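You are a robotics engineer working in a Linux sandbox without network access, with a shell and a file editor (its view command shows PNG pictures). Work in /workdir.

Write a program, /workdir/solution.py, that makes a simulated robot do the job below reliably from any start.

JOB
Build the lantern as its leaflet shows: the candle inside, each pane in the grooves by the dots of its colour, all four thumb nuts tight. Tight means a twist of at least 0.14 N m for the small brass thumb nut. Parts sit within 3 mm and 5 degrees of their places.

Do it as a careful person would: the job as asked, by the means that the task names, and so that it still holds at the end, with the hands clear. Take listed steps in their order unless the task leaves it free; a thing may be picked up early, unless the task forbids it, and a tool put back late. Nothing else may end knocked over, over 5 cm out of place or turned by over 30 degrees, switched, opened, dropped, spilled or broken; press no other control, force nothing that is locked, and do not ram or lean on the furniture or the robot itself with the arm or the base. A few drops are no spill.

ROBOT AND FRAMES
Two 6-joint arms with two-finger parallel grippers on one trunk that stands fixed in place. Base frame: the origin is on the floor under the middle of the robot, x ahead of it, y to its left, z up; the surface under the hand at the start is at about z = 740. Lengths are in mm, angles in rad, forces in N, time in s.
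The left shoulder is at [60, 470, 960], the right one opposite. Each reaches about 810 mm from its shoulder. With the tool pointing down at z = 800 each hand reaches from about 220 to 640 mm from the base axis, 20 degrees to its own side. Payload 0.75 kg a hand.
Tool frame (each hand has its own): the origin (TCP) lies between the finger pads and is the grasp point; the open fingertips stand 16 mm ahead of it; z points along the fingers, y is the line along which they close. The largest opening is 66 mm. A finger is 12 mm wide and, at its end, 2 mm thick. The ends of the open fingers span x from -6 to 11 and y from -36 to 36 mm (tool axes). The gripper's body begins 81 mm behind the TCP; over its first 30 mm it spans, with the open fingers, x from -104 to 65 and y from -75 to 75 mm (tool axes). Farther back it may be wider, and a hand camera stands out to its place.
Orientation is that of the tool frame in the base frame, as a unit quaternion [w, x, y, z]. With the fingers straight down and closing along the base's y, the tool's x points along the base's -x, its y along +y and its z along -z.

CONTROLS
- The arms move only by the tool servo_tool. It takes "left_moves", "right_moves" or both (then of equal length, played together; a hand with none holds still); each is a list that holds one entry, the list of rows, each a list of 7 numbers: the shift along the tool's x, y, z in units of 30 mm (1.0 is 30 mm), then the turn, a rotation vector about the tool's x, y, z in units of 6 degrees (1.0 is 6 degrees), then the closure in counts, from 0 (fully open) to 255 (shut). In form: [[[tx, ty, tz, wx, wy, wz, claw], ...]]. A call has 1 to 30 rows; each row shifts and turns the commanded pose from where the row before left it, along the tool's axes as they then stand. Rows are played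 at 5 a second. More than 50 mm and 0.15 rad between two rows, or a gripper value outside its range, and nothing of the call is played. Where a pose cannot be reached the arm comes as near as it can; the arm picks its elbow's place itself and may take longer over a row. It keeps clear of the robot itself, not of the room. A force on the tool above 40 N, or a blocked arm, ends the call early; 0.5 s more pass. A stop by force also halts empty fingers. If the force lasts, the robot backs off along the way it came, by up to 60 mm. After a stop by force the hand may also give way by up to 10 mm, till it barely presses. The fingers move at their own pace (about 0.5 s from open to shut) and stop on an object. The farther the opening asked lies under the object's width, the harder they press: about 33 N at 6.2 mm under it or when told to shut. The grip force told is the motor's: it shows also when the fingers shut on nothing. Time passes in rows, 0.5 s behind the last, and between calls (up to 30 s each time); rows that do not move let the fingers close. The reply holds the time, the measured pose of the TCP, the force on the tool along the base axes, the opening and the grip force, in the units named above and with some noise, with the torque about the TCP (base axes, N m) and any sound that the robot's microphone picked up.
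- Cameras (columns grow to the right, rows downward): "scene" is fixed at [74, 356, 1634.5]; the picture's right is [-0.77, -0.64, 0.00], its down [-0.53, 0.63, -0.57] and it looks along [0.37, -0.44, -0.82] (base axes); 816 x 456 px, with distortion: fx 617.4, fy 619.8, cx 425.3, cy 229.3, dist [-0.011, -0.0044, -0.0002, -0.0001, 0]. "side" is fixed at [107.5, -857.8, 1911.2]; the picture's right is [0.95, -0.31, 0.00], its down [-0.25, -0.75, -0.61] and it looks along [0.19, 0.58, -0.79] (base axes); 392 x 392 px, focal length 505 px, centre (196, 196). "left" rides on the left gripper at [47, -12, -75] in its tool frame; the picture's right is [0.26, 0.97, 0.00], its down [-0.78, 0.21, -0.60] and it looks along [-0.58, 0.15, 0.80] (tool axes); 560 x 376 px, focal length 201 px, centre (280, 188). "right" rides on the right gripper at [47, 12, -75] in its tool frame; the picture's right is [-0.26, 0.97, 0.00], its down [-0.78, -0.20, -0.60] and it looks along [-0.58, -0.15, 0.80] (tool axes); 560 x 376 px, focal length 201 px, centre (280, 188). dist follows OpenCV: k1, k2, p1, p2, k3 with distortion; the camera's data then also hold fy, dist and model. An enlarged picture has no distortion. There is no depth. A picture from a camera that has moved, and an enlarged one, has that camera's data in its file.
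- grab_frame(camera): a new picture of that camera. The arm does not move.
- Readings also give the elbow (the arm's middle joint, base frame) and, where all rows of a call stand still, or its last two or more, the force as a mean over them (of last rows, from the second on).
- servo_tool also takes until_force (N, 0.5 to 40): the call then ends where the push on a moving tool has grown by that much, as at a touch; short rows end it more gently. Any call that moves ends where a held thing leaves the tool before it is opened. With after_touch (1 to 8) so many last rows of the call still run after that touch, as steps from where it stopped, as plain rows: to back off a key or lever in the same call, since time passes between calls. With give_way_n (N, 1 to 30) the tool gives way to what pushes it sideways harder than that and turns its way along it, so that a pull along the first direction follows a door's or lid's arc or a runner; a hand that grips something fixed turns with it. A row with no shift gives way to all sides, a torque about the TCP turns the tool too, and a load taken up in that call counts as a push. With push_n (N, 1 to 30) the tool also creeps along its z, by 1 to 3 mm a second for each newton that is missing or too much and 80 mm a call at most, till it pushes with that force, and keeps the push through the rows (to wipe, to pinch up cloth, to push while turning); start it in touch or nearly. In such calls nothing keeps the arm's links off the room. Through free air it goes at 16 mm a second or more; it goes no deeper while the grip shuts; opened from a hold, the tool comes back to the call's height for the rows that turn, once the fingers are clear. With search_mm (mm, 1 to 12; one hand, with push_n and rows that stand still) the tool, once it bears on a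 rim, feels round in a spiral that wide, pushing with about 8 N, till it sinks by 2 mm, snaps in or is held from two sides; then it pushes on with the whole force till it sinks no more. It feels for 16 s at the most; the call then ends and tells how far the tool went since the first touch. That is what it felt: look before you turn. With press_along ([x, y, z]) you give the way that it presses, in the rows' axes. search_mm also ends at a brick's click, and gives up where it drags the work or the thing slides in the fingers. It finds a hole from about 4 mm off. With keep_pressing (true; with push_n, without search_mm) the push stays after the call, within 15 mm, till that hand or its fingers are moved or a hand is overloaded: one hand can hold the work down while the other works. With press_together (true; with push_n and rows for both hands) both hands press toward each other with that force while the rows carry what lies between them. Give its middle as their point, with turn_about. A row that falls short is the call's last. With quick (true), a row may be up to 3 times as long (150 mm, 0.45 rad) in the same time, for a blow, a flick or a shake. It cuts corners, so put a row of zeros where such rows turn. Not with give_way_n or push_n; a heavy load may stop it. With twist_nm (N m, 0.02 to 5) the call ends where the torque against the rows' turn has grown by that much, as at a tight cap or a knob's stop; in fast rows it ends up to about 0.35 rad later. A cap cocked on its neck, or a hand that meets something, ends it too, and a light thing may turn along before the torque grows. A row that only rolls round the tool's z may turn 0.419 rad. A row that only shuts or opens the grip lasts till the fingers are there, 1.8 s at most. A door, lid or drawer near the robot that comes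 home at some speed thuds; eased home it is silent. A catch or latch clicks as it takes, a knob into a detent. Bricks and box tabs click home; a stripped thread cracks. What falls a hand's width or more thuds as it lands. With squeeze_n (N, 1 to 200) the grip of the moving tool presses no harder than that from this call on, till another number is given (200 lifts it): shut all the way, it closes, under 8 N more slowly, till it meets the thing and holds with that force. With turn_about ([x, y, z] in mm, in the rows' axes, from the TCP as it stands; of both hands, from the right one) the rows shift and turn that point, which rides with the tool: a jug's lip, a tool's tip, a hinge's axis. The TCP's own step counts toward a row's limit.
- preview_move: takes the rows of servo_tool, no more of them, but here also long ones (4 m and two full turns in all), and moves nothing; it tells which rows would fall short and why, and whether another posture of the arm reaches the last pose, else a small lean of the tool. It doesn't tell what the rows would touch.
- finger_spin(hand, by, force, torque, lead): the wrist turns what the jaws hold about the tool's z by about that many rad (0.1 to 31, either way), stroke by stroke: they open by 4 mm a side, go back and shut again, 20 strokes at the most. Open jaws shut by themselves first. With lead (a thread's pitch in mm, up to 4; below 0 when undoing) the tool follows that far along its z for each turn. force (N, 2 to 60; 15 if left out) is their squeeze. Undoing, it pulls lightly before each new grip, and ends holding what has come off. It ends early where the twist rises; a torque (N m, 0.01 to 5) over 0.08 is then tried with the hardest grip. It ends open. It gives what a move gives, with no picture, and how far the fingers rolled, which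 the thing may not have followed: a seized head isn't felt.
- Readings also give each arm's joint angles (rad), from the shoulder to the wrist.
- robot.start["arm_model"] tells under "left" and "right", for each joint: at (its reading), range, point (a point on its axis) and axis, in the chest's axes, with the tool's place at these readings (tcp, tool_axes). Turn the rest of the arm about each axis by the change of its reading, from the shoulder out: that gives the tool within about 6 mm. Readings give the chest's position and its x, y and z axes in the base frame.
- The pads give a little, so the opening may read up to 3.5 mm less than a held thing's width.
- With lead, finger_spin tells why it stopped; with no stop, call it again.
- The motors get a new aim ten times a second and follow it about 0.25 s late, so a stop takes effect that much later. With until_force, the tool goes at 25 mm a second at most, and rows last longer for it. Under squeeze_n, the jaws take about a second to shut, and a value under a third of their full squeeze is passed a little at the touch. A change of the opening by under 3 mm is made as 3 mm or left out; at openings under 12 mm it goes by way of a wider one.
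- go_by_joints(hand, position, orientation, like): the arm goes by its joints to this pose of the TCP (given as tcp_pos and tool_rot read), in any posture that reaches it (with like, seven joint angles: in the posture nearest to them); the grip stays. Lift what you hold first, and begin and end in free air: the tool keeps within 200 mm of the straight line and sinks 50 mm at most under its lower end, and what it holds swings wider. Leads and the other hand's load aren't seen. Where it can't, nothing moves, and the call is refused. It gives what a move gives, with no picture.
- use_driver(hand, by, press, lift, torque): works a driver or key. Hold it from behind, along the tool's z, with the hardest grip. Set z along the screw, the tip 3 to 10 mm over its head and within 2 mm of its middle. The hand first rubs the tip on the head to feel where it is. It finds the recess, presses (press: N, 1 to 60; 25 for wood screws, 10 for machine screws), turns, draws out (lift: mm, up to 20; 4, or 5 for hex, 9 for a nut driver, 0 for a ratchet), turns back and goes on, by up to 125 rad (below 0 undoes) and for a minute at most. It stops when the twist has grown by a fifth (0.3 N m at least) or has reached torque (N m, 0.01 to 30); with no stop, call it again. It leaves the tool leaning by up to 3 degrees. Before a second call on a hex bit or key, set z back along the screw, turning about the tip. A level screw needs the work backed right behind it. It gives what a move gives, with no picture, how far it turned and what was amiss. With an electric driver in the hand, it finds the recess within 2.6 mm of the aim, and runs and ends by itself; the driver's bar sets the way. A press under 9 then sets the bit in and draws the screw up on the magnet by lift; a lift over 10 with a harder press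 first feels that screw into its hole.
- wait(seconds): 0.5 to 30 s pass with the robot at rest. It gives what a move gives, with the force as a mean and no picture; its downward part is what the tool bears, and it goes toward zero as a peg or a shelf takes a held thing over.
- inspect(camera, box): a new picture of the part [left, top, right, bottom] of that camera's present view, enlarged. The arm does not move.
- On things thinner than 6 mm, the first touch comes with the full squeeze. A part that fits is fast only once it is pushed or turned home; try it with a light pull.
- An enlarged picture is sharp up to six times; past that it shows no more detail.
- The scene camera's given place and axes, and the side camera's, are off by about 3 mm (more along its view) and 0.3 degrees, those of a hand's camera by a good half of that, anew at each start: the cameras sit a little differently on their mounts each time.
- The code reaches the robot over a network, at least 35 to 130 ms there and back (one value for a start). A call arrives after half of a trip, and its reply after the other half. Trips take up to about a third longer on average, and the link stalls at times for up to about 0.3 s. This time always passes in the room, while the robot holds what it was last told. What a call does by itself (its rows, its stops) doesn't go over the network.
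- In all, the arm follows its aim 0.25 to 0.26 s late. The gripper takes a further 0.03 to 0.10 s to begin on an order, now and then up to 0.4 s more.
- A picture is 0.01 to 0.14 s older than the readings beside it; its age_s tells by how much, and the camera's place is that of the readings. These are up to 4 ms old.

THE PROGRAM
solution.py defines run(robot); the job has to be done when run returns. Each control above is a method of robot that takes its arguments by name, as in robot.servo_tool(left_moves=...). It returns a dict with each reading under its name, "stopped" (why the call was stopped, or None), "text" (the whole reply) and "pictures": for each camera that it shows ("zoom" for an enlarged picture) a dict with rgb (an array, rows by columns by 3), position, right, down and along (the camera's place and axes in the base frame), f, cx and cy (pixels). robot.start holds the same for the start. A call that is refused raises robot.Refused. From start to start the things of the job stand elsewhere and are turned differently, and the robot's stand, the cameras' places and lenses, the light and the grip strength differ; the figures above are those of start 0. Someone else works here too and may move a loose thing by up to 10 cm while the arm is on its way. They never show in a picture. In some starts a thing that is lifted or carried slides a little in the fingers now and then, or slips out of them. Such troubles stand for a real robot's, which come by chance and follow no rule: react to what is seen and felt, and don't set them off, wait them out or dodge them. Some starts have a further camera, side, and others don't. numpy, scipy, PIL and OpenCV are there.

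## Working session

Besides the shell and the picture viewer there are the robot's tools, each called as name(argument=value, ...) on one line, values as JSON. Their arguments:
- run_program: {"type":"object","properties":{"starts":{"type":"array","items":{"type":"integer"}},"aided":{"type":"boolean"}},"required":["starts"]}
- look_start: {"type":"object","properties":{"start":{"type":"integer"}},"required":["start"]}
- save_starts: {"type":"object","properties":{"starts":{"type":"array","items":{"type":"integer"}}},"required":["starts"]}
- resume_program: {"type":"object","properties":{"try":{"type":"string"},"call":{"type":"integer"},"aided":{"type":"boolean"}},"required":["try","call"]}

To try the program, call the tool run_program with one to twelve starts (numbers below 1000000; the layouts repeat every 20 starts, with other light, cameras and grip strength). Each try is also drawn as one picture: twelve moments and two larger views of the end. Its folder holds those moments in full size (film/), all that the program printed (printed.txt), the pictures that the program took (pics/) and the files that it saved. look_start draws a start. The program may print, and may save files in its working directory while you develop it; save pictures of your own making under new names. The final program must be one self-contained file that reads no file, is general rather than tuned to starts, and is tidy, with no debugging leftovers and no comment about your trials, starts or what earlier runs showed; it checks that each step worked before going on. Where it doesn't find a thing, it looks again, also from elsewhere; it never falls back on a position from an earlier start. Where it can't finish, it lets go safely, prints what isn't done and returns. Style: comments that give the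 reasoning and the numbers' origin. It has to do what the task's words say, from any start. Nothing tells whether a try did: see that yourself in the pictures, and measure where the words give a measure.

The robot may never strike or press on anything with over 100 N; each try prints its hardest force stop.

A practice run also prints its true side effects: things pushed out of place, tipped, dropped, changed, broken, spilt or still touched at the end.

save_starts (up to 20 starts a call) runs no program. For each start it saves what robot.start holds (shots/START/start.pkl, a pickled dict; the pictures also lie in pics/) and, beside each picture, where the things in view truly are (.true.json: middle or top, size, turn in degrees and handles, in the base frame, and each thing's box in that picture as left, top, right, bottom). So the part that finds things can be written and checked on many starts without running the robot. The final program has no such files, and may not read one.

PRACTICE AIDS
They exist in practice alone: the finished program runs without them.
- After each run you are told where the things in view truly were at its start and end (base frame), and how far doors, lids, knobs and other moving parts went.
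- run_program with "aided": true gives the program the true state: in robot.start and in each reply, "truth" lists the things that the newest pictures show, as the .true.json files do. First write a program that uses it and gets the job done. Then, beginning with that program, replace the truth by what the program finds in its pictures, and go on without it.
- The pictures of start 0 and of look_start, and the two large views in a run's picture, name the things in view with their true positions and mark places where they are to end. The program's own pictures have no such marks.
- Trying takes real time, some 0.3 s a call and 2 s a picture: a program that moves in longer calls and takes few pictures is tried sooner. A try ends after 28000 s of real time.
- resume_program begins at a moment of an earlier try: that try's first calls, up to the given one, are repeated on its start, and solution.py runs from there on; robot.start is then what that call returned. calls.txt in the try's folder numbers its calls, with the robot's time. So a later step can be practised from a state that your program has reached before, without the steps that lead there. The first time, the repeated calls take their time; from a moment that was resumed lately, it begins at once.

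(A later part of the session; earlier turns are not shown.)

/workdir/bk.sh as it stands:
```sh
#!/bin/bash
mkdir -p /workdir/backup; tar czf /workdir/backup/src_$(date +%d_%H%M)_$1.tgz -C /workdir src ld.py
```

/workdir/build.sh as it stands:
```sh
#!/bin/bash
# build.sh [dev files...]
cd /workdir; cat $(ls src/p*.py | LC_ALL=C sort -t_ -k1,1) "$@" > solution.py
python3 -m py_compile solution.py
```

```bash
cd /workdir && cat src/p8_job.py src/dev.py src/e6.py; cat ld.py res.sh
```

```text
# ----------------------------------------------------------------------------
# The job
# ----------------------------------------------------------------------------

LEAFLET_ORDER = [CANDLE, POST, PANES["green"], PANES["blue"], PANES["yellow"], PANES["red"], ROOF, NUT]


def square_places(point):
    return [(upright(*point, k * np.pi / 2), 0) for k in range(4)]


class Job(Hands):
    first_stand = None      # where the base stood at the start
    within_reach = False

    # --- getting ready ---

    def find_base(self):
        """Look along the table with either hand till a closer look confirms the base's dots: (arm, pose)."""
        for x, out in ((330, 120), (260, 250), (380, 330)):
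            for arm in (self.right, self.left):
                arm.swing_to(arm.angles_for(frame((x, arm.sign * out, 1030), tool_axes(0, 0.25)), 1))
                middle = np.array([x + 110, arm.sign * (out - 110), BASE_TOP])
                view = arm.look(middle + corners((-130, -260, 0), (130, 260, 0)), 1.0)
                guess = spot(BASE, view, middle, 240)[0][1]
                pose = sight_base(arm.look(apply(guess, RODS * 1.4), 1.4), guess, 20)
                if pose is not None:
                    return arm, pose
                arm.swing_to(arm.angles_for(self.rest_pose(arm), 1))
        raise Trouble("the lantern's base wasn't found")

    def calibrate(self):
        """Find the base, and each arm's errors from views of it."""
        for arm in self.arms:
            arm.errors = np.zeros(18)
            arm.go_by_joints(arm.angles_for(self.rest_pose(arm), 1))
        first, pose = self.find_base()
        sightings = [(first, first.q, inverse(first.pose @ first.mount) @ pose)]
        base, misfit = upright(*pose[:2, 3], BASE_TOP, yaw_of(pose)), 0
        for arm in (first, self.other(first)):
            seen, poses = 0, calibration_poses(arm, base, 7)
            for q in poses:
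                arm.swing_to(q)
                view = arm.look(apply(base, RODS * 1.4), 1.15 if seen > 1 else 1.6)
                pose = sight_base(view, base) if seen > 1 else None
                pose = sight_base(view, base, 50) if pose is None else pose
                if pose is not None:
                    seen += 1
                    sightings.append((arm, view.q, inverse(view.camera) @ pose))
                    base, misfit = calibrate(self.arms, sightings, base)
                elif len(poses) < 11:
                    poses.append(q)
            arm.swing_to(arm.angles_for(self.rest_pose(arm), 1))
            if seen < 5 or misfit > 3:
                raise Trouble(f"the {arm.side} hand's views of the base are too few or don't agree")
        self.things, self.first_stand = [Thing(BASE, base)], base
        return misfit

    def draw_base_near(self):
        """Slide the base to where the right hand reaches all of it, after clearing its way."""
        for _ in range(6):
            stuck = [thing for thing in self.small_things() if not self.carries(thing)]
            stand, pulls = self.base.pose, []
            if self.farthest_rod(stand) > WORK_REACH or any(self.handiness(t, stand) == 3 for t in stuck):
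                pulls = self.plan_tow(stuck)
            if pulls:
                stand = pulls[-1][1][-1]
            elif self.farthest_rod(stand) > WORK_REACH:
                break
            swept = [(BASE.solids[0], pose) for _, poses in pulls for pose in poses[:1:-3]]
            # Those with the fewest ways to be carried get the first choice of a spot.
            for thing in sorted(self.small_things(), key=lambda thing: len(self.carries(thing))):
                if thing not in stuck and (clearance(solids_at(thing.kind, thing.pose), swept) < 12
                                           or self.handiness(thing, stand) == 3):
                    self.ferry(thing, stand, swept)
            if not pulls:
                self.within_reach = True
                return
            self.tow(*pulls[0])
        raise Trouble("the base couldn't be drawn within reach")

    # --- the leaflet's steps; each goes on from a part that is in the hand already ---

    def take_small(self, kind):
        """Get a nut or the candle into the right hand, fingers straight down."""
        if not self.right.thing:
            thing = min((t for t in self.small_things() if t.kind is kind), key=self.handiness)
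            while takers := self.handiness(thing):
                self.ferry(thing, takers=takers)
            self.take(self.right, thing, holds(kind, [0]))
        return self.right.thing

    def free_rod(self, kind):
        """The farthest rod that has no part of this kind yet."""
        free = [rod for rod in RODS if all(norm((thing.place - apply(self.base.pose, rod))[:2]) > 20
                                           for thing in self.all_of(kind) if thing.fitted)]
        return max(free, key=lambda rod: norm(apply(self.base.pose, rod) - self.right.shoulder))

    def set_candle(self, kind):
        self.take_small(kind)
        # The gripper passes between the rods only square to them.
        self.set_in(self.right, square_places(-UP * POCKET), POCKET, self.look_at_base,
                    across=0.9, lean_deg=1.5, yaw_deg=3)

    def set_post(self, kind):
        arm = self.right
        if not arm.thing:
            post = min((p for p in self.all_of(kind) if not p.fitted), key=lambda p: norm(p.place - arm.shoulder))
            self.take(arm, post, holds(kind, (0, 0.12, 0.25)))
        self.set_in(arm, square_places(self.free_rod(kind) - UP * POCKET), ROD_TOP - 1 - BASE_TOP + POCKET,
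                    self.look_at_base, across=0.9, lean_deg=0.8, yaw_deg=1.5)

    def set_pane(self, kind):
        arm, pane = self.right, self.all_of(kind)[0]
        if pane.held is None:
            # By the edge nearest the robot, with the fingers almost level and the wrist bent up.
            by_side = holds(kind, (1.2, 1.36, 1.05, 0.92, 0.84), (-33, 74))
            if can_grip(self.left, kind, pane.pose, by_side, self.obstacles([pane]), -1):
                self.take(self.left, pane, by_side, -1)
            else:
                self.take(arm, pane, holds(kind, (0, 0.3, 0.5, 0.65), (20, kind.hold[0])))
        if not arm.thing:
            self.hand_over(pane)
        # With the camera outside the lantern, the held pane hides few of the base's dots.
        side = upright(0, 0, 0, SIDE_COLOURS.index(kind.name.split()[0]) * np.pi / 2)
        outside = np.sign((inverse(pane.held) @ arm.mount)[1, 3])
        places = [(side @ upright(47, 0, 0, -outside * yaw), cost) for yaw, cost in ((np.pi / 2, 0), (-np.pi / 2, 3))]
        self.set_in(arm, places, POST_TOP - BASE_TOP, self.look_at_base, across=0.7, lean_deg=0.8, yaw_deg=0.8)

    def set_roof(self, kind):
        arm = self.right
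        if not arm.thing:
            self.visit_base(arm)
            self.take(arm, self.roof, holds(kind, [0]))
        # The held roof hides the lantern, so the calibrated arm goes by the last view of it.
        self.set_in(arm, square_places(UP * (ROOF_TOP - BASE_TOP)), ROD_TOP - 1 - POST_TOP,
                    lambda arm: self.base.pose, across=0.7, lean_deg=0.7, yaw_deg=0.6)

    def start_nut(self):
        arm, rod = self.right, self.free_rod(NUT)
        nut = self.take_small(NUT)
        # The camera is over the roof then, beside the knob.
        places = [(upright(*rod[:2], ROOF_TOP - BASE_TOP, bearing(rod) + yaw), 0) for yaw in (1.2, -1.2)]
        _, seated = self.enter(arm, places, ROD_TOP - ROOF_TOP, self.look_at_roof, NUT_START,
                               across=0.6, lean_deg=1.0, yaw_deg=9)
        arm.relax()
        nut.pose, nut.held, nut.fitted, arm.thing = upright(*raised(seated, NUT_START)[:3, 3]), None, True, None
        return nut

    def return_to_nut(self, nut):
        arm = self.right
        arm.set_fingers(NUT.width + 12)
        self.travel(arm, frame((*nut.place[:2], ROOF_TOP + 55), tool_axes(bearing(nut.place - arm.shoulder))))
        if not self.look_at_nut(arm, nut):
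            self.lose(nut, nut.place)
            raise Trouble("a nut has left its rod")
        self.grip_nut_anew(arm, nut)

    def set_nut(self, kind):
        arm = self.right
        if not arm.thing:
            self.visit_base(arm)
        nut = next((nut for nut in self.all_of(kind) if nut.fitted and not nut.done), None)
        if nut:
            self.return_to_nut(nut)
        else:
            nut = self.start_nut()
        self.screw_down(arm, nut)
        nut.done = True
        self.let_go(arm, kind)

    # --- the whole ---

    def unfinished(self):
        return [kind for kind in LEAFLET_ORDER if sum(thing.done for thing in self.all_of(kind)) < kind.count]

    def advance(self):
        """Do the next thing that is to be done."""
        if not self.things:
            self.calibrate()
        elif self.missing():
            self.survey(self.first_stand[:3, 3])
            self.table = self.table or self.find_table()
        elif not self.within_reach:
            self.draw_base_near()
        else:
            kind = self.unfinished()[0]
            {CANDLE: self.set_candle, POST: self.set_post, ROOF: self.set_roof, NUT: self.set_nut}.get(
                kind, self.set_pane)(kind)

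    def free_hands(self):
        """Find out what the hands still hold, and lift them clear of the work."""
        reply = self.robot.wait(seconds=0.5)
        for arm in self.arms:
            arm.read(reply)
            thing = arm.thing
            if thing and arm.width < 0.3 * thing.kind.width:
                arm.thing = None
                if self.other(arm).thing is not thing:
                    self.lose(thing, arm.pose[:3, 3])
            if not arm.thing and not arm.opening:
                arm.set_fingers(arm.width + 2 * FINGER_ROOM)
        for arm in self.arms:
            if lowest(self.hand_at(arm, arm.pose)) < ROD_TOP + 20 or not arm.aim_known:
                self.rise(arm, 40)

    def recover(self, setbacks):
        """Get back to a known state. A part is gripped anew if it is small, or has failed twice; a pane can't be."""
        self.free_hands()
        if not self.things or not self.table:
            return
        for arm in self.arms:
            kind = arm.thing and arm.thing.kind
            if kind in (NUT, CANDLE) or kind in (POST, ROOF) and setbacks % 2 == 0:
                self.set_aside(arm)
        if not self.missing() and not (self.right.thing and self.right.thing.kind is ROOF):
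            try:
                self.visit_base(self.right)
            except Trouble:
                self.search_base(self.right)
        # A base that has been moved may be out of reach again, and a part that has may be in the way.
        self.within_reach &= any(post.fitted for post in self.all_of(POST)) or bool(self.right.thing)

    def build(self):
        """Advance till all is done, or seven tries in a row have brought no further part into the lantern."""
        setbacks, shaken, done = 0, False, 0
        while self.unfinished() and setbacks < 7:
            try:
                if shaken:
                    self.recover(setbacks)
                shaken = False
                self.advance()
            except Exception as trouble:    # a refused call or a fit that breaks down is met like any other trouble
                print("Trouble:", trouble)
                setbacks, shaken = setbacks + 1, True
            if sum(thing.done for thing in self.things) > done:
                setbacks, done = 0, done + 1

    def withdraw(self):
        """End with both hands empty and clear."""
        self.free_hands()
        for arm in self.arms:
            if arm.thing and not self.set_aside(arm):
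                raise Trouble(f"there is no free spot for the {arm.thing.kind.name}")
        for arm in self.arms:
            self.park(arm)


def run(robot):
    job = Job(robot)
    job.build()
    try:
        job.withdraw()
    except (Trouble, robot.Refused) as trouble:
        print("Trouble:", trouble)
    left_over = ", ".join(kind.name for kind in job.unfinished())
    print(f"Not done: {left_over}." if left_over else "The lantern is built.")
# ---- dev only ----
import pickle, time, traceback
np.set_printoptions(precision=2, suppress=True, linewidth=220)
LOG=[]; TAG=['']; NOTE=open('note.txt','w'); ROB=[None]; CALLS=[0]
def note(*a): print(f'[{CALLS[0]}|{len(LOG)-1}]',*a,file=NOTE,flush=True)
_look=Arm.look
def look_logged(self,*a,**k):
    v=_look(self,*a,**k); d=dict(v.__dict__); d['rgb']=cv2.imencode('.png',d['rgb'])[1]
    LOG.append(dict(tag=TAG[0],view=d,mount=self.mount,clock=self.reply['clock'],call=CALLS[0])); return v
Arm.look=look_logged
_spot,_fo,_fd=spot,fit_outline,fit_dots
def spot(kind,view,middle,half,*a,**k):
    r=_spot(kind,view,middle,half,*a,**k)
    if r[0][0]>.1: LOG[-1].setdefault('spots',[]).append((kind.name,half,r))
    return r
def fit_outline(view,pose,kind,spread,pivot=None,others=()):
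    r=_fo(view,pose,kind,spread,pivot,others); LOG[-1].setdefault('fits',[]).append((kind.name,pose,spread,pivot,r)); return r
def fit_dots(view,pose,dots,*a,**k):
    r=_fd(view,pose,dots,*a,**k); LOG[-1].setdefault('dots',[]).append((len(dots),pose,r)); return r
class Counting:
    def __init__(s,r): s.r=r; s.start=r.start; s.Refused=r.Refused; s.truth={}
    def __getattr__(s,n):
        f=getattr(s.r,n)
        def g(**k):
            CALLS[0]+=1; r=f(**k)
            if r.get('truth'): s.truth=r['truth']
            odd=[l for l in r['text'].split('\n') if not l.startswith(('left_','right_','chest','clock','right joints allow','left joints allow'))]
            if odd and n not in('inspect','grab_frame'): note('!!',n,odd)
            return r
        return g
def dump(b,**k):
    pickle.dump(dict(log=LOG,errors={a.side:a.errors for a in b.arms},things=[(t.kind.name,t.pose) for t in b.things],**k),open('log.pkl','wb'))
def rel(P): return np.r_[P[:3,3],np.degrees(turn_vector(P))].round(1)
KN={k.name:k for k in KINDS+[BASE]}
def checkpoint(b,name):
    st=dict(call=CALLS[0],things=[(t.kind.name,t.pose,t.held,t.fitted,t.done) for t in b.things],job=dict(lost=b.lost,first_stand=b.first_stand,within_reach=b.within_reach),holders=[([k.name for k in KINDS if k.holder is h][0],p) for h,p in b.holders],
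        table=b.table and (b.table[0][0].points,b.table[0][1]),arms=[dict({k:v for k,v in a.__dict__.items() if k not in('robot','reply','thing')},thing=a.thing and b.things.index(a.thing)) for a in b.arms],
        pics={s:dict(b.robot.start['pictures'][s],rgb=None) for s in('left','right')})
    pickle.dump(st,open(f'ck_{name}.pkl','wb')); note('== checkpoint',name,'clock',max(a.reply['clock'] for a in b.arms))
def restore(robot,st):
    b=Job.__new__(Job); r=b.robot=Counting(robot); CALLS[0]=st['call']; now=r.start
    r.start=dict(now,pictures={s:dict(p,rgb=np.zeros((376,560,3),np.uint8)) for s,p in st['pics'].items()})
    b.things=[]
    for n,p,h,f,d in st['things']: t=Thing(KN[n],p); t.held,t.fitted,t.done=h,f,d; b.things.append(t)
    b.holders=[(KN[n].holder,p) for n,p in st['holders']]; b.__dict__.update(st['job'])
    b.table=st['table'] and [(Solid(corners(st['table'][0].min(0),st['table'][0].max(0))),st['table'][1])]
    b.arms=[]
    for d in st['arms']:
        a=Arm.__new__(Arm); a.__dict__.update(d); a.robot=r; a.thing=None if d['thing'] is None else b.things[d['thing']]; a.reply={'clock':0}; a.aim_known=d.get('aim_known',True); b.arms.append(a)
    b.left,b.right=b.arms
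    return b
def traced(cls,name,show):
    f=getattr(cls,name)
    def g(self,*a,**k):
        r=f(self,*a,**k); note(name,show(self,r,*a,**k)); return r
    setattr(cls,name,g)
def last_share():
    l=LOG[-1]; return [round(float(f[-1][1]),2) for f in l.get('fits',[])]+[int(d[-1][1]) for d in l.get('dots',[])]
traced(Bench,'look_again',lambda s,r,arm,t:f'{t.kind.name} {t.place[:2].round(1)} moved {r:.1f} {last_share()}')
traced(Hands,'look_at_base',lambda s,r,arm:f'{rel(r)} {last_share()}')
def upr(h): return np.degrees(np.arctan2(h[:2,2],-h[2,2])).round(1)
traced(Hands,'look_at_load',lambda s,r,arm:f'{arm.thing.kind.name} at {apply(arm.thing.held,UP*arm.thing.kind.hold[0]).round(1)} foot {arm.thing.held[:3,3].round(1)} lean {upr(arm.thing.held)} w {arm.width} {last_share()}')
_trim=Arm.trim
def trim_logged(s,goal,tip=(0,0,0),**k):
    c=CALLS[0]; f=lambda:(s.miss(goal,tip)*[1,1,1,57,57,57]).round(1); m=f(); r=_trim(s,goal,tip,**k); note('trim',m,'->',f(),CALLS[0]-c,r); return r
Arm.trim=trim_logged
traced(Hands,'height_over',lambda s,r,arm,seated:f'{r:.1f} off {rel(inverse(seated)@arm.pose@arm.thing.held)} F {arm.reply[arm.side+"_ft_force"]}')
traced(Hands,'look_at_roof',lambda s,r,arm:f'{rel(r)} {last_share()}')
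traced(Hands,'twist',lambda s,r,arm:f'{r:.3f} w {arm.width} grip {arm.reply["right_grip_force"]}')
traced(Hands,'grip_nut_anew',lambda s,r,arm,nut:f'{nut.place.round(1)} in hand {apply(inverse(arm.pose),nut.place).round(1)} w {arm.width} {last_share()}')
traced(Planner,'plan_ferry',lambda s,r,t,*a,**k:f'{t.kind.name} {t.place[:2].round()} {r[0].side} {np.degrees(lean_of(r[1]@frame(axes=POINTING_DOWN))):.0f} {r[2][:2,3]}')
traced(Planner,'plan_tow',lambda s,r,*a:[(rod,rel(p[-1])[[0,1,5]]) for rod,p in r])
traced(Planner,'plan_hand_over',lambda s,r,p:f'{rel(r[0]@p.held)} {rel(r[1])} {rel(r[2])}')
traced(Hands,'look_at_fitted',lambda s,r,arm,t,*a:f'{t.kind.name} off {rel(inverse(t.pose)@r[0])[:3]} {r[1]:.2f}')
traced(Hands,'screw_down',lambda s,r,*a:f'{r:.3f}')
traced(Job,'calibrate',lambda s,r:f'{r:.2f} {np.degrees(s.left.errors[:6]).round(1)} {np.degrees(s.right.errors[:6]).round(1)}')
traced(Bench,'survey',lambda s,r,*a:[(t.kind.name[:3],*t.place[:2].round().astype(int).tolist()) for t in s.things])
STEP=[0]; STOP=[99]
class Halt(BaseException): pass
def guarded(name):
    f=getattr(Job,name)
    def g(b,*a):
        STEP[0]+=1; TAG[0]=f'{STEP[0]}'+(name if name!='advance' else 'cal' if not b.things else 'survey' if b.missing() else 'tow' if not b.within_reach else b.unfinished()[0].name.split()[0])
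        try: f(b,*a)
        except Exception as e:
            note('TROUBLE',TAG[0],repr(e)[:200],' '.join(x.name for x in traceback.extract_tb(e.__traceback__) if x.name!='g')); raise
        if name=='advance':
            checkpoint(b,TAG[0]); STOP[0]-=1
            if STOP[0]<=0: raise Halt
    setattr(Job,name,g)
for n in('advance','recover','withdraw'): guarded(n)
_Job=Job; _run=run
def run(robot):
    global Job
    if robot.start['clock']>1:
        b=restore(robot,pickle.loads(base64.b64decode(STATE))); STOP[0]=COUNT; STEP[0]=int(''.join(c for c in AFTER if c.isdigit()))
        for a in b.arms:
            if a.side+'_tcp_pos' in robot.start: a.read(robot.start)
    else: b=Job(Counting(robot))
    Job=lambda r:b
    try: _run(b.robot)
    except Halt: print('halted')
    finally: dump(b)
import pickle,glob,sys
exec(''.join(open(f).read() for f in sorted(glob.glob('/workdir/src/p*.py'),key=lambda f:f.split('_')[0])))
np.set_printoptions(precision=2,suppress=True,linewidth=200)
def mkview(d):
    v=View.__new__(View); v.__dict__.update(d)
    if v.rgb.ndim<3: v.rgb=cv2.imdecode(v.rgb,1)
    return v
def load(run):
    D=pickle.load(open(f'/workdir/runs/{run}/log.pkl','rb'))
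    for l in D['log']: l['v']=mkview(l['view'])
    return D
def tagged(D,tag): return [l['v'] for l in D['log'] if l['tag']==tag]
def mont(ims,cols,w,out='/workdir/v/a.png',labels=None):
    o=[]
    for i,im in enumerate(ims):
        if im.ndim==2: im=np.dstack([np.clip(im*255 if im.max()<=1.001 else im,0,255).astype(np.uint8)]*3)
        h=int(round(im.shape[0]*w/im.shape[1]))
        im=cv2.resize(np.ascontiguousarray(im[...,::-1]),(w,h),interpolation=cv2.INTER_AREA if w<im.shape[1] else cv2.INTER_CUBIC)
        cv2.putText(im,str(labels[i] if labels else i),(4,14),0,0.5,(0,255,255),1); o.append(im)
    H=max(i.shape[0] for i in o); o=[np.pad(i,((0,H-i.shape[0]),(0,0),(0,0))) for i in o]
    while len(o)%cols: o.append(np.zeros_like(o[0]))
    cv2.imwrite(out,np.vstack([np.hstack(o[k:k+cols]) for k in range(0,len(o),cols)]))
def gam(im,g=0.6): return (255*(im/255.)**g).astype(np.uint8)
def tru(D,name):
    return [upright(*t['centre'],np.radians(t['yaw'])) for t in D['start']['truth'] if name in t['name'] and 'holder' not in t['name'].replace(name,'')]
def grid(flat,half,scale,step=10,col=(255,0,255)):
    im=np.ascontiguousarray(flat); ov=im.copy()
    for k in np.arange(-int(half/step)*step,half+.1,step):
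        p=int(round((k+half)*scale)); cv2.line(ov,(p,0),(p,im.shape[0]),col,1); cv2.line(ov,(0,p),(im.shape[1],p),col,1)
    im=cv2.addWeighted(im,.65,ov,.35,0)
    for k in np.arange(-int(half/step)*step,half+.1,step):
        p=int(round((k+half)*scale)); cv2.putText(im,'%g'%k,(p-8,im.shape[0]-4),0,.38,(0,255,0),1); cv2.putText(im,'%g'%k,(0,p+4),0,.38,(0,255,0),1)
    return im
def draw(v,segs,col=(255,0,255),im=None,z=1):
    im=cv2.resize(v.rgb,None,fx=z,fy=z,interpolation=cv2.INTER_CUBIC) if im is None else im
    for s in segs:
        p=((v.project(s)+.5)*z-.5)*16
        cv2.polylines(im,[p.round().astype(np.int32)],False,col,1,cv2.LINE_AA,4)
    return im
def show_fit(v,P,shape,others=(),z=1,im=None,col=(255,0,255)):
    im=gam(v.rgb).copy() if im is None else im
    pts,_=outline(v,P,shape,others)
    for p in v.project(apply(P,pts)): cv2.circle(im,tuple((p*16).round().astype(int)),14,col,-1,cv2.LINE_AA,4)
    return im
import json
def layout(n):
    th={}
    for f in glob.glob(f'/workdir/shots/{n%20}/pics/000_*.true.json'):
        for t in json.load(open(f))['things']: th[(t['name'],tuple(t['centre']))]=t
    out={}
    for t in th.values():
        for key,k in KEYS.items():
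            if key in t['name'] and 'holder' not in t['name']: out.setdefault(k,[]).append(upright(*t['centre'][:2],k.level,np.radians(t['yaw'])))
    return out
KEYS={'lantern base':BASE,'lantern roof':ROOF,'grooved post':POST,'small brass thumb':NUT,'battery candle':CANDLE,**{c+' pane':k for c,k in PANES.items()}}
#!/bin/bash
# res.sh RUN CHECKPOINT [COUNT] : builds solution.py that resumes after the checkpoint; prints the call number
cd /workdir; python3 - "$@" <<'P'
import sys,base64,pickle
raw=open(f'runs/{sys.argv[1]}/ck_{sys.argv[2]}.pkl','rb').read()
open('src/state.py','w').write(f"import base64\nSTATE={base64.b64encode(raw)!r}\nAFTER={sys.argv[2]!r}\nCOUNT={sys.argv[3] if len(sys.argv)>3 else 99}\n"); print('call',pickle.loads(raw)['call'])
P
./build.sh src/dev.py src/state.py ${DEV:-src/e6.py}
```

```bash
cd /workdir && ./build.sh src/dev.py src/e6.py && python3 -c "import solution" && rm -f note.txt
```

```text
(no output)
```

run_program(starts=[40,41,42,43,44,45,46,47])

```text
start 40: the program ran to its end; ended at 1494 s after 1035 calls; force stops 1, the hardest at 43 N; side effects: none; picture: runs/025_start40/film.png
truly, at the start (base frame, mm): weighted lantern base middle [422.0, -77.0, 812.0], turned 125.0 degrees; grooved post middle [495.0, -287.0, 800.0], turned -90.0 degrees; grooved post middle [495.0, -339.0, 800.0], turned -90.0 degrees; grooved post middle [495.0, -391.0, 800.0], turned -90.0 degrees; grooved post middle [495.0, -443.0, 800.0], turned -90.0 degrees; red pane middle [471.0, 216.0, 798.0], turned -3.0 degrees; yellow pane middle [473.0, 266.0, 798.0], turned -3.0 degrees; blue pane middle [465.0, 116.0, 798.0], turned -3.0 degrees; green pane middle [468.0, 166.0, 798.0], turned -3.0 degrees; battery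 candle middle [365.0, 73.0, 761.0], turned 22.0 degrees; lantern roof middle [350.0, -434.0, 759.0], turned -38.0 degrees; small brass thumb nut middle [306.0, -205.0, 748.0], turned -163.0 degrees; small brass thumb nut middle [336.0, -309.0, 748.0], turned -97.0 degrees; small brass thumb nut middle [360.0, -208.0, 748.0], turned 38.0 degrees; small brass thumb nut middle [432.0, -313.0, 748.0], turned 133.0 degrees; pane holder middle [469.0, 191.0, 753.0], turned -93.0 degrees
truly, at the end (base frame, mm): weighted lantern base middle [380.0, -99.0, 812.0], turned 126.0 degrees; grooved post middle [370.0, -164.0, 812.0], turned -54.0 degrees; grooved post middle [314.0, -89.0, 812.0], turned -143.0 degrees; grooved post middle [445.0, -109.0, 812.0], turned -142.0 degrees; red pane middle [417.0, -71.0, 814.0], turned -54.0 degrees; yellow pane middle [351.0, -61.0, 814.0], turned 36.0 degrees; blue pane middle [342.0, -126.0, 814.0], turned 126.0 degrees; green pane middle [407.0, -136.0, 814.0], turned 36.0 degrees; battery candle middle [379.0, -99.0, 779.0], turned -167.0 degrees; lantern roof middle [380.0, -99.0, 885.0], turned 36.0 degrees; small brass thumb nut middle [323.0, -392.0, 748.0], turned -90.0 degrees; small brass thumb nut middle [446.0, -109.0, 884.0], turned 4.0 degrees; small brass thumb nut middle [360.0, -208.0, 748.0], turned 38.0 degrees; small brass thumb nut middle [390.0, -34.0, 884.0], turned 76.0 degrees; large brass thumb nut middle [280.0, 455.0, 749.0], turned 90.0 degrees; red rosette middle [365.0, 455.0, 745.0], turned -90.0 degrees
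Trouble: the nut isn't at [ 328. -311.] any more
Trouble: the right arm's move ended early: stopped in row 2 (right hand): the force on the tool passed its limit at 43 N (the readings are from after the stop); the commanded pose is now the measured one
Trouble: the base isn't to be seen
Trouble: the base isn't to be seen
Trouble: the base isn't to be seen
Trouble: the base isn't to be seen
Trouble: the base isn't to be seen
Trouble: the base isn't to be seen
Not done: nut.

start 41: the program ran to its end; ended at 1606 s after 1194 calls; force stops 0; side effects: lantern nut0 is still touched; picture: runs/025_start41/film.png
truly, at the start (base frame, mm): weighted lantern base middle [374.0, -73.0, 812.0], turned 81.0 degrees; grooved post middle [496.0, -273.0, 800.0], turned -95.0 degrees; grooved post middle [492.0, -325.0, 800.0], turned -95.0 degrees; grooved post middle [488.0, -376.0, 800.0], turned -95.0 degrees; grooved post middle [483.0, -428.0, 800.0], turned -95.0 degrees; red pane middle [469.0, 151.0, 798.0], turned -11.0 degrees; yellow pane middle [479.0, 200.0, 798.0], turned -11.0 degrees; blue pane middle [449.0, 53.0, 798.0], turned -11.0 degrees; green pane middle [459.0, 102.0, 798.0], turned -11.0 degrees; battery candle middle [314.0, 123.0, 761.0], turned 143.0 degrees; lantern roof middle [361.0, -377.0, 759.0], turned -97.0 degrees; small brass thumb nut middle [458.0, -189.0, 748.0], turned 111.0 degrees; small brass thumb nut middle [291.0, -261.0, 748.0], turned -75.0 degrees; small brass thumb nut middle [316.0, -184.0, 748.0], turned 84.0 degrees; small brass thumb nut middle [368.0, -256.0, 748.0], turned 103.0 degrees; pane holder middle [464.0, 126.0, 753.0], turned -101.0 degrees
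truly, at the end (base frame, mm): weighted lantern base middle [378.0, -109.0, 812.0], turned 51.0 degrees; grooved post middle [312.0, -116.0, 812.0], turned -38.0 degrees; grooved post middle [384.0, -175.0, 812.0], turned -132.0 degrees; grooved post middle [372.0, -43.0, 812.0], turned -128.0 degrees; grooved post middle [444.0, -102.0, 812.0], turned -129.0 degrees; red pane middle [414.0, -139.0, 814.0], turned 51.0 degrees; yellow pane middle [408.0, -73.0, 814.0], turned -39.0 degrees; blue pane middle [342.0, -80.0, 814.0], turned 50.0 degrees; green pane middle [349.0, -146.0, 814.0], turned 141.0 degrees; battery candle middle [378.0, -108.0, 779.0], turned 15.0 degrees; lantern roof middle [378.0, -109.0, 885.0], turned -40.0 degrees; small brass thumb nut middle [461.0, -186.0, 748.0], turned 111.0 degrees; small brass thumb nut middle [444.0, -103.0, 884.0], turned -15.0 degrees; small brass thumb nut middle [385.0, -175.0, 884.0], turned 33.0 degrees; small brass thumb nut middle [372.0, -43.0, 884.0], turned -175.0 degrees; post holder middle [490.0, -350.0, 753.0], turned -95.0 degrees
Trouble: the candle isn't at [302.  19.] any more
Trouble: nothing bears the nut at [ 300. -445.]
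Trouble: nothing bears the nut at [ 460. -187.]
Trouble: nothing bears the nut at [ 460. -187.]
Trouble: nothing bears the nut at [ 460. -187.]
Trouble: nothing bears the nut at [ 460. -187.]
Trouble: nothing bears the nut at [ 460. -187.]
Trouble: nothing bears the nut at [ 460. -187.]
Trouble: nothing bears the nut at [ 460. -187.]
Not done: nut.

start 42: the program ran to its end; ended at 1564 s after 1099 calls; force stops 0; side effects: none; picture: runs/025_start42/film.png
truly, at the start (base frame, mm): weighted lantern base middle [430.0, 69.0, 812.0], turned 100.0 degrees; grooved post middle [495.0, -137.0, 800.0], turned -90.0 degrees; grooved post middle [495.0, -189.0, 800.0], turned -90.0 degrees; grooved post middle [495.0, -241.0, 800.0], turned -90.0 degrees; grooved post middle [495.0, -293.0, 800.0], turned -90.0 degrees; red pane middle [469.0, 296.0, 798.0], turned 3.0 degrees; yellow pane middle [467.0, 346.0, 798.0], turned 3.0 degrees; blue pane middle [475.0, 196.0, 798.0], turned 3.0 degrees; green pane middle [472.0, 246.0, 798.0], turned 3.0 degrees; battery candle middle [328.0, 291.0, 761.0], turned 37.0 degrees; lantern roof middle [345.0, -354.0, 759.0], turned 29.0 degrees; small brass thumb nut middle [323.0, -27.0, 748.0], turned -149.0 degrees; small brass thumb nut middle [356.0, -124.0, 748.0], turned -133.0 degrees; small brass thumb nut middle [486.0, -61.0, 748.0], turned 91.0 degrees; small brass thumb nut middle [309.0, -119.0, 748.0], turned -40.0 degrees; pane holder middle [471.0, 271.0, 753.0], turned -87.0 degrees
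truly, at the end (base frame, mm): weighted lantern base middle [341.0, -97.0, 812.0], turned 92.0 degrees; grooved post middle [296.0, -145.0, 812.0], turned -88.0 degrees; grooved post middle [293.0, -51.0, 812.0], turned -87.0 degrees; grooved post middle [390.0, -142.0, 812.0], turned -176.0 degrees; grooved post middle [387.0, -48.0, 812.0], turned -90.0 degrees; red pane middle [388.0, -94.0, 814.0], turned -88.0 degrees; yellow pane middle [340.0, -49.0, 814.0], turned 2.0 degrees; blue pane middle [295.0, -98.0, 814.0], turned 92.0 degrees; green pane middle [343.0, -143.0, 814.0], turned -178.0 degrees; battery candle middle [341.0, -96.0, 779.0], turned -97.0 degrees; lantern roof middle [342.0, -96.0, 885.0], turned 92.0 degrees; small brass thumb nut middle [390.0, -142.0, 884.0], turned 5.0 degrees; small brass thumb nut middle [293.0, -51.0, 884.0], turned -115.0 degrees; small brass thumb nut middle [296.0, -145.0, 884.0], turned 52.0 degrees; small brass thumb nut middle [387.0, -48.0, 884.0], turned 25.0 degrees; pane holder middle [471.0, 271.0, 753.0], turned -87.0 degrees
The lantern is built.

start 43: the program ran to its end; ended at 1438 s after 927 calls; force stops 0; side effects: none; picture: runs/025_start43/film.png
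truly, at the start (base frame, mm): weighted lantern base middle [451.0, 57.0, 812.0], turned -87.0 degrees; grooved post middle [495.0, -187.0, 800.0], turned -90.0 degrees; grooved post middle [495.0, -239.0, 800.0], turned -90.0 degrees; grooved post middle [495.0, -291.0, 800.0], turned -90.0 degrees; grooved post middle [495.0, -343.0, 800.0], turned -90.0 degrees; red pane middle [388.0, 306.0, 798.0], turned -5.0 degrees; yellow pane middle [393.0, 356.0, 798.0], turned -5.0 degrees; blue pane middle [379.0, 207.0, 798.0], turned -5.0 degrees; green pane middle [384.0, 256.0, 798.0], turned -5.0 degrees; battery candle middle [332.0, 139.0, 761.0], turned -103.0 degrees; lantern roof middle [361.0, -348.0, 759.0], turned -64.0 degrees; small brass thumb nut middle [320.0, -35.0, 748.0], turned -38.0 degrees; small brass thumb nut middle [375.0, -220.0, 748.0], turned 83.0 degrees; small brass thumb nut middle [508.0, -124.0, 748.0], turned -59.0 degrees; small brass thumb nut middle [387.0, -80.0, 748.0], turned 14.0 degrees; pane holder middle [386.0, 281.0, 753.0], turned -95.0 degrees
truly, at the end (base frame, mm): weighted lantern base middle [341.0, -103.0, 812.0], turned -95.0 degrees; grooved post middle [290.0, -146.0, 812.0], turned -5.0 degrees; grooved post middle [384.0, -153.0, 812.0], turned 173.0 degrees; grooved post middle [298.0, -52.0, 812.0], turned -93.0 degrees; grooved post middle [392.0, -59.0, 812.0], turned -94.0 degrees; red pane middle [295.0, -99.0, 814.0], turned 85.0 degrees; yellow pane middle [338.0, -149.0, 814.0], turned 176.0 degrees; blue pane middle [388.0, -107.0, 814.0], turned -95.0 degrees; green pane middle [345.0, -56.0, 814.0], turned -5.0 degrees; battery candle middle [341.0, -103.0, 779.0], turned 161.0 degrees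; lantern roof middle [341.0, -102.0, 885.0], turned -4.0 degrees; small brass thumb nut middle [392.0, -59.0, 884.0], turned 132.0 degrees; small brass thumb nut middle [290.0, -146.0, 884.0], turned -46.0 degrees; small brass thumb nut middle [384.0, -153.0, 884.0], turned 32.0 degrees; small brass thumb nut middle [298.0, -52.0, 884.0], turned 14.0 degrees; pane holder middle [386.0, 281.0, 753.0], turned -95.0 degrees
The lantern is built.

start 44: the program ran to its end; ended at 1149 s after 753 calls; force stops 1, the hardest at 40 N; side effects: lantern yellow is still touched; picture: runs/025_start44/film.png
truly, at the start (base frame, mm): weighted lantern base middle [493.0, 48.0, 812.0], turned -83.0 degrees; grooved post middle [550.0, -185.0, 800.0], turned -92.0 degrees; grooved post middle [549.0, -237.0, 800.0], turned -92.0 degrees; grooved post middle [547.0, -289.0, 800.0], turned -92.0 degrees; grooved post middle [546.0, -341.0, 800.0], turned -92.0 degrees; red pane middle [446.0, 316.0, 798.0], turned 24.0 degrees; yellow pane middle [426.0, 362.0, 798.0], turned 24.0 degrees; blue pane middle [487.0, 225.0, 798.0], turned 24.0 degrees; green pane middle [467.0, 271.0, 798.0], turned 24.0 degrees; battery candle middle [367.0, 95.0, 761.0], turned -20.0 degrees; lantern roof middle [417.0, -299.0, 759.0], turned -95.0 degrees; small brass thumb nut middle [468.0, -72.0, 748.0], turned -39.0 degrees; small brass thumb nut middle [348.0, -85.0, 748.0], turned 133.0 degrees; small brass thumb nut middle [378.0, 36.0, 748.0], turned -151.0 degrees; small brass thumb nut middle [545.0, -125.0, 748.0], turned 177.0 degrees; pane holder middle [456.0, 293.0, 753.0], turned -66.0 degrees
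truly, at the end (base frame, mm): weighted lantern base middle [411.0, -144.0, 812.0], turned -75.0 degrees; grooved post middle [378.0, -202.0, 812.0], turned 17.0 degrees; grooved post middle [469.0, -177.0, 812.0], turned -79.0 degrees; grooved post middle [353.0, -112.0, 812.0], turned -75.0 degrees; grooved post middle [444.0, -87.0, 812.0], turned -75.0 degrees; red pane middle [446.0, 316.0, 798.0], turned 24.0 degrees; yellow pane middle [405.0, 7.0, 855.0], turned -3.0 degrees; blue pane middle [457.0, -132.0, 814.0], turned -73.0 degrees; green pane middle [398.0, -99.0, 814.0], turned 16.0 degrees; battery candle middle [412.0, -144.0, 779.0], turned 17.0 degrees; lantern roof middle [418.0, -301.0, 759.0], turned -94.0 degrees; small brass thumb nut middle [352.0, -224.0, 748.0], turned 36.0 degrees; small brass thumb nut middle [468.0, -207.0, 748.0], turned -29.0 degrees; small brass thumb nut middle [406.0, -224.0, 748.0], turned 83.0 degrees; small brass thumb nut middle [545.0, -125.0, 748.0], turned 177.0 degrees; pane holder middle [456.0, 293.0, 753.0], turned -66.0 degrees
Trouble: the right arm's move ended early: stopped in row 7 (right hand): the force on the tool passed its limit at 40 N (the readings are from after the stop); the commanded pose is now the measured one
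Trouble: the yellow pane stands 10 mm too high
Trouble: the yellow pane stands 9 mm too high
Trouble: the yellow pane stands 13 mm too high
Trouble: the yellow pane stands 10 mm too high
Trouble: the yellow pane stands 12 mm too high
Trouble: the yellow pane stands 12 mm too high
Trouble: nothing bears the yellow pane at [384.   4.]
Not done: yellow pane, red pane, roof, nut.

start 45: the program ran to its end; ended at 1218 s after 865 calls; force stops 0; side effects: none; picture: runs/025_start45/film.png
truly, at the start (base frame, mm): weighted lantern base middle [456.0, -96.0, 812.0], turned 19.0 degrees; grooved post middle [532.0, -356.0, 800.0], turned -86.0 degrees; grooved post middle [536.0, -408.0, 800.0], turned -86.0 degrees; grooved post middle [540.0, -460.0, 800.0], turned -86.0 degrees; grooved post middle [544.0, -512.0, 800.0], turned -86.0 degrees; red pane middle [492.0, 174.0, 798.0], turned 12.0 degrees; yellow pane middle [481.0, 223.0, 798.0], turned 12.0 degrees; blue pane middle [513.0, 76.0, 798.0], turned 12.0 degrees; green pane middle [503.0, 125.0, 798.0], turned 12.0 degrees; battery candle middle [385.0, 40.0, 761.0], turned 106.0 degrees; lantern roof middle [397.0, -457.0, 759.0], turned -85.0 degrees; small brass thumb nut middle [368.0, -288.0, 748.0], turned -172.0 degrees; small brass thumb nut middle [525.0, -233.0, 748.0], turned 176.0 degrees; small brass thumb nut middle [478.0, -230.0, 748.0], turned 169.0 degrees; small brass thumb nut middle [569.0, -269.0, 748.0], turned 93.0 degrees; pane holder middle [497.0, 149.0, 753.0], turned -78.0 degrees
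truly, at the end (base frame, mm): weighted lantern base middle [390.0, -136.0, 812.0], turned 5.0 degrees; grooved post middle [441.0, -178.0, 812.0], turned -85.0 degrees; grooved post middle [432.0, -85.0, 812.0], turned -84.0 degrees; grooved post middle [339.0, -93.0, 812.0], turned 97.0 degrees; grooved post middle [348.0, -187.0, 812.0], turned 6.0 degrees; red pane middle [394.0, -182.0, 814.0], turned -175.0 degrees; yellow pane middle [436.0, -132.0, 814.0], turned -85.0 degrees; blue pane middle [385.0, -89.0, 814.0], turned 5.0 degrees; green pane middle [344.0, -140.0, 814.0], turned 95.0 degrees; battery candle middle [390.0, -136.0, 779.0], turned 135.0 degrees; lantern roof middle [390.0, -136.0, 885.0], turned 5.0 degrees; small brass thumb nut middle [432.0, -85.0, 884.0], turned -32.0 degrees; small brass thumb nut middle [525.0, -233.0, 748.0], turned 176.0 degrees; small brass thumb nut middle [478.0, -230.0, 748.0], turned 169.0 degrees; small brass thumb nut middle [573.0, -269.0, 748.0], turned 92.0 degrees; large brass thumb nut middle [330.0, 405.0, 749.0], turned 90.0 degrees
Trouble: the fingers missed the nut on its rod
Trouble: the nut doesn't show on its rod
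Trouble: the nut doesn't show on its rod
Trouble: the nut doesn't show on its rod
Trouble: a nut has left its rod
Trouble: the roof's dots don't show
Trouble: the base isn't to be seen
Not done: nut.

start 46: the program ran to its end; ended at 1498 s after 1092 calls; force stops 0; side effects: none; picture: runs/025_start46/film.png
truly, at the start (base frame, mm): weighted lantern base middle [390.0, -27.0, 812.0], turned 52.0 degrees; grooved post middle [488.0, -239.0, 800.0], turned -89.0 degrees; grooved post middle [489.0, -291.0, 800.0], turned -89.0 degrees; grooved post middle [490.0, -343.0, 800.0], turned -89.0 degrees; grooved post middle [490.0, -395.0, 800.0], turned -89.0 degrees; red pane middle [459.0, 238.0, 798.0], turned -22.0 degrees; yellow pane middle [478.0, 284.0, 798.0], turned -22.0 degrees; blue pane middle [422.0, 145.0, 798.0], turned -22.0 degrees; green pane middle [441.0, 191.0, 798.0], turned -22.0 degrees; battery candle middle [321.0, 133.0, 761.0], turned 59.0 degrees; lantern roof middle [342.0, -427.0, 759.0], turned 103.0 degrees; small brass thumb nut middle [295.0, -170.0, 748.0], turned -29.0 degrees; small brass thumb nut middle [396.0, -227.0, 748.0], turned -52.0 degrees; small brass thumb nut middle [466.0, -179.0, 748.0], turned 19.0 degrees; small brass thumb nut middle [309.0, -295.0, 748.0], turned -93.0 degrees; pane holder middle [450.0, 215.0, 753.0], turned -112.0 degrees
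truly, at the end (base frame, mm): weighted lantern base middle [299.0, -82.0, 812.0], turned -20.0 degrees; grooved post middle [239.0, -110.0, 812.0], turned -17.0 degrees; grooved post middle [328.0, -141.0, 812.0], turned -110.0 degrees; grooved post middle [271.0, -21.0, 812.0], turned -107.0 degrees; grooved post middle [359.0, -53.0, 812.0], turned -111.0 degrees; red pane middle [284.0, -125.0, 814.0], turned 161.0 degrees; yellow pane middle [344.0, -97.0, 814.0], turned -109.0 degrees; blue pane middle [316.0, -37.0, 814.0], turned -20.0 degrees; green pane middle [255.0, -67.0, 814.0], turned 70.0 degrees; battery candle middle [300.0, -81.0, 779.0], turned -27.0 degrees; lantern roof middle [299.0, -82.0, 885.0], turned 161.0 degrees; small brass thumb nut middle [328.0, -142.0, 884.0], turned 11.0 degrees; small brass thumb nut middle [396.0, -227.0, 748.0], turned -52.0 degrees; small brass thumb nut middle [271.0, -22.0, 884.0], turned 150.0 degrees; small brass thumb nut middle [359.0, -53.0, 884.0], turned 120.0 degrees; pane holder middle [450.0, 215.0, 753.0], turned -112.0 degrees
Trouble: the fingers missed the nut on its rod
Trouble: the base isn't to be seen
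Trouble: the base isn't to be seen
Trouble: the base isn't to be seen
Trouble: the base isn't to be seen
Trouble: the base isn't to be seen
Trouble: the base isn't to be seen
Not done: nut.

start 47: the program ran to its end; ended at 1405 s after 913 calls; force stops 0; side effects: none; picture: runs/025_start47/film.png
truly, at the start (base frame, mm): weighted lantern base middle [477.0, -7.0, 812.0], turned -119.0 degrees; grooved post middle [532.0, -257.0, 800.0], turned -90.0 degrees; grooved post middle [532.0, -309.0, 800.0], turned -90.0 degrees; grooved post middle [532.0, -361.0, 800.0], turned -90.0 degrees; grooved post middle [532.0, -413.0, 800.0], turned -90.0 degrees; red pane middle [519.0, 230.0, 798.0], turned 0.0 degrees; yellow pane middle [519.0, 280.0, 798.0], turned 0.0 degrees; blue pane middle [519.0, 130.0, 798.0], turned 0.0 degrees; green pane middle [519.0, 180.0, 798.0], turned 0.0 degrees; battery candle middle [361.0, 187.0, 761.0], turned 63.0 degrees; lantern roof middle [404.0, -319.0, 759.0], turned -79.0 degrees; small brass thumb nut middle [434.0, -147.0, 748.0], turned 149.0 degrees; small brass thumb nut middle [350.0, -73.0, 748.0], turned -89.0 degrees; small brass thumb nut middle [484.0, -169.0, 748.0], turned -165.0 degrees; small brass thumb nut middle [542.0, -169.0, 748.0], turned 80.0 degrees; pane holder middle [519.0, 205.0, 753.0], turned -90.0 degrees
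truly, at the end (base frame, mm): weighted lantern base middle [399.0, -149.0, 812.0], turned -64.0 degrees; grooved post middle [377.0, -212.0, 812.0], turned -66.0 degrees; grooved post middle [336.0, -127.0, 812.0], turned -151.0 degrees; grooved post middle [462.0, -171.0, 812.0], turned -154.0 degrees; grooved post middle [420.0, -86.0, 812.0], turned -151.0 degrees; red pane middle [357.0, -170.0, 814.0], turned 116.0 degrees; yellow pane middle [420.0, -191.0, 814.0], turned -154.0 degrees; blue pane middle [441.0, -130.0, 814.0], turned -64.0 degrees; green pane middle [378.0, -107.0, 814.0], turned 25.0 degrees; battery candle middle [398.0, -149.0, 779.0], turned -46.0 degrees; lantern roof middle [398.0, -149.0, 885.0], turned -64.0 degrees; small brass thumb nut middle [461.0, -171.0, 884.0], turned -176.0 degrees; small brass thumb nut middle [359.0, -102.0, 884.0], turned -98.0 degrees; small brass thumb nut middle [420.0, -87.0, 884.0], turned 148.0 degrees; small brass thumb nut middle [437.0, -426.0, 748.0], turned -55.0 degrees; pane holder middle [519.0, 205.0, 753.0], turned -90.0 degrees
Trouble: the post stands 3 mm too high
Trouble: the nut doesn't show on its rod
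Trouble: the base isn't to be seen
Trouble: the base isn't to be seen
Trouble: the base isn't to be seen
Trouble: the base isn't to be seen
Trouble: the base isn't to be seen
Trouble: the base isn't to be seen
Not done: nut.
```

```bash
cd /workdir && ./bk.sh run025 >/dev/null; grep -n "TROUBLE" runs/025_start4*/note.txt | cut -c1-260 | awk -F: '{c[$1]++; if (c[$1]<=3) print}' | sed 's/runs.025_//; s/.note.txt//'
```

```text
start40:237:[643|169] TROUBLE 14nut Trouble("the nut isn't at [ 328. -311.] any more") advance set_nut start_nut take_small take look_again
start40:368:[984|238] TROUBLE 19nut Trouble("the right arm's move ended early: stopped in row 2 (right hand): the force on the tool passed its limit at 43 N (the readings are from after the stop); the commanded pose is now the measured  advan
start40:388:[1002|244] TROUBLE 20recover Trouble("the base isn't to be seen") recover search_base
start41:19:[147|69] TROUBLE 4candle Trouble("the candle isn't at [302.  19.] any more") advance set_candle take_small take look_again
start41:462:[1137|250] TROUBLE 21nut Trouble('nothing bears the nut at [ 300. -445.]') advance set_nut start_nut take_small ferry put_down stand_on
start41:467:[1144|251] TROUBLE 22recover Trouble('nothing bears the nut at [ 460. -187.]') recover set_aside put_down stand_on
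start44:203:[540|150] TROUBLE 11yellow Trouble("the right arm's move ended early: stopped in row 7 (right hand): the force on the tool passed its limit at 40 N (the readings are from after the stop); the commanded pose is now the measured  ad
start44:253:[578|159] TROUBLE 13yellow Trouble('the yellow pane stands 10 mm too high') advance set_pane set_in
start44:303:[616|168] TROUBLE 15yellow Trouble('the yellow pane stands 9 mm too high') advance set_pane set_in
start45:281:[635|184] TROUBLE 14nut Trouble('the fingers missed the nut on its rod') advance set_nut screw_down grip_nut_anew
start45:308:[704|196] TROUBLE 16nut Trouble("the nut doesn't show on its rod") advance set_nut screw_down grip_nut_anew
start45:320:[731|204] TROUBLE 18nut Trouble("the nut doesn't show on its rod") advance set_nut screw_down grip_nut_anew
start46:450:[1051|247] TROUBLE 16nut Trouble('the fingers missed the nut on its rod') advance set_nut screw_down grip_nut_anew
start46:451:[1060|250] TROUBLE 17recover Trouble("the base isn't to be seen") recover search_base
start46:452:[1066|253] TROUBLE 18recover Trouble("the base isn't to be seen") recover search_base
start47:163:[381|127] TROUBLE 8post Trouble('the post stands 3 mm too high') advance set_post set_in
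start47:405:[870|237] TROUBLE 18nut Trouble("the nut doesn't show on its rod") advance set_nut screw_down grip_nut_anew
start47:406:[879|240] TROUBLE 19recover Trouble("the base isn't to be seen") recover search_base
```

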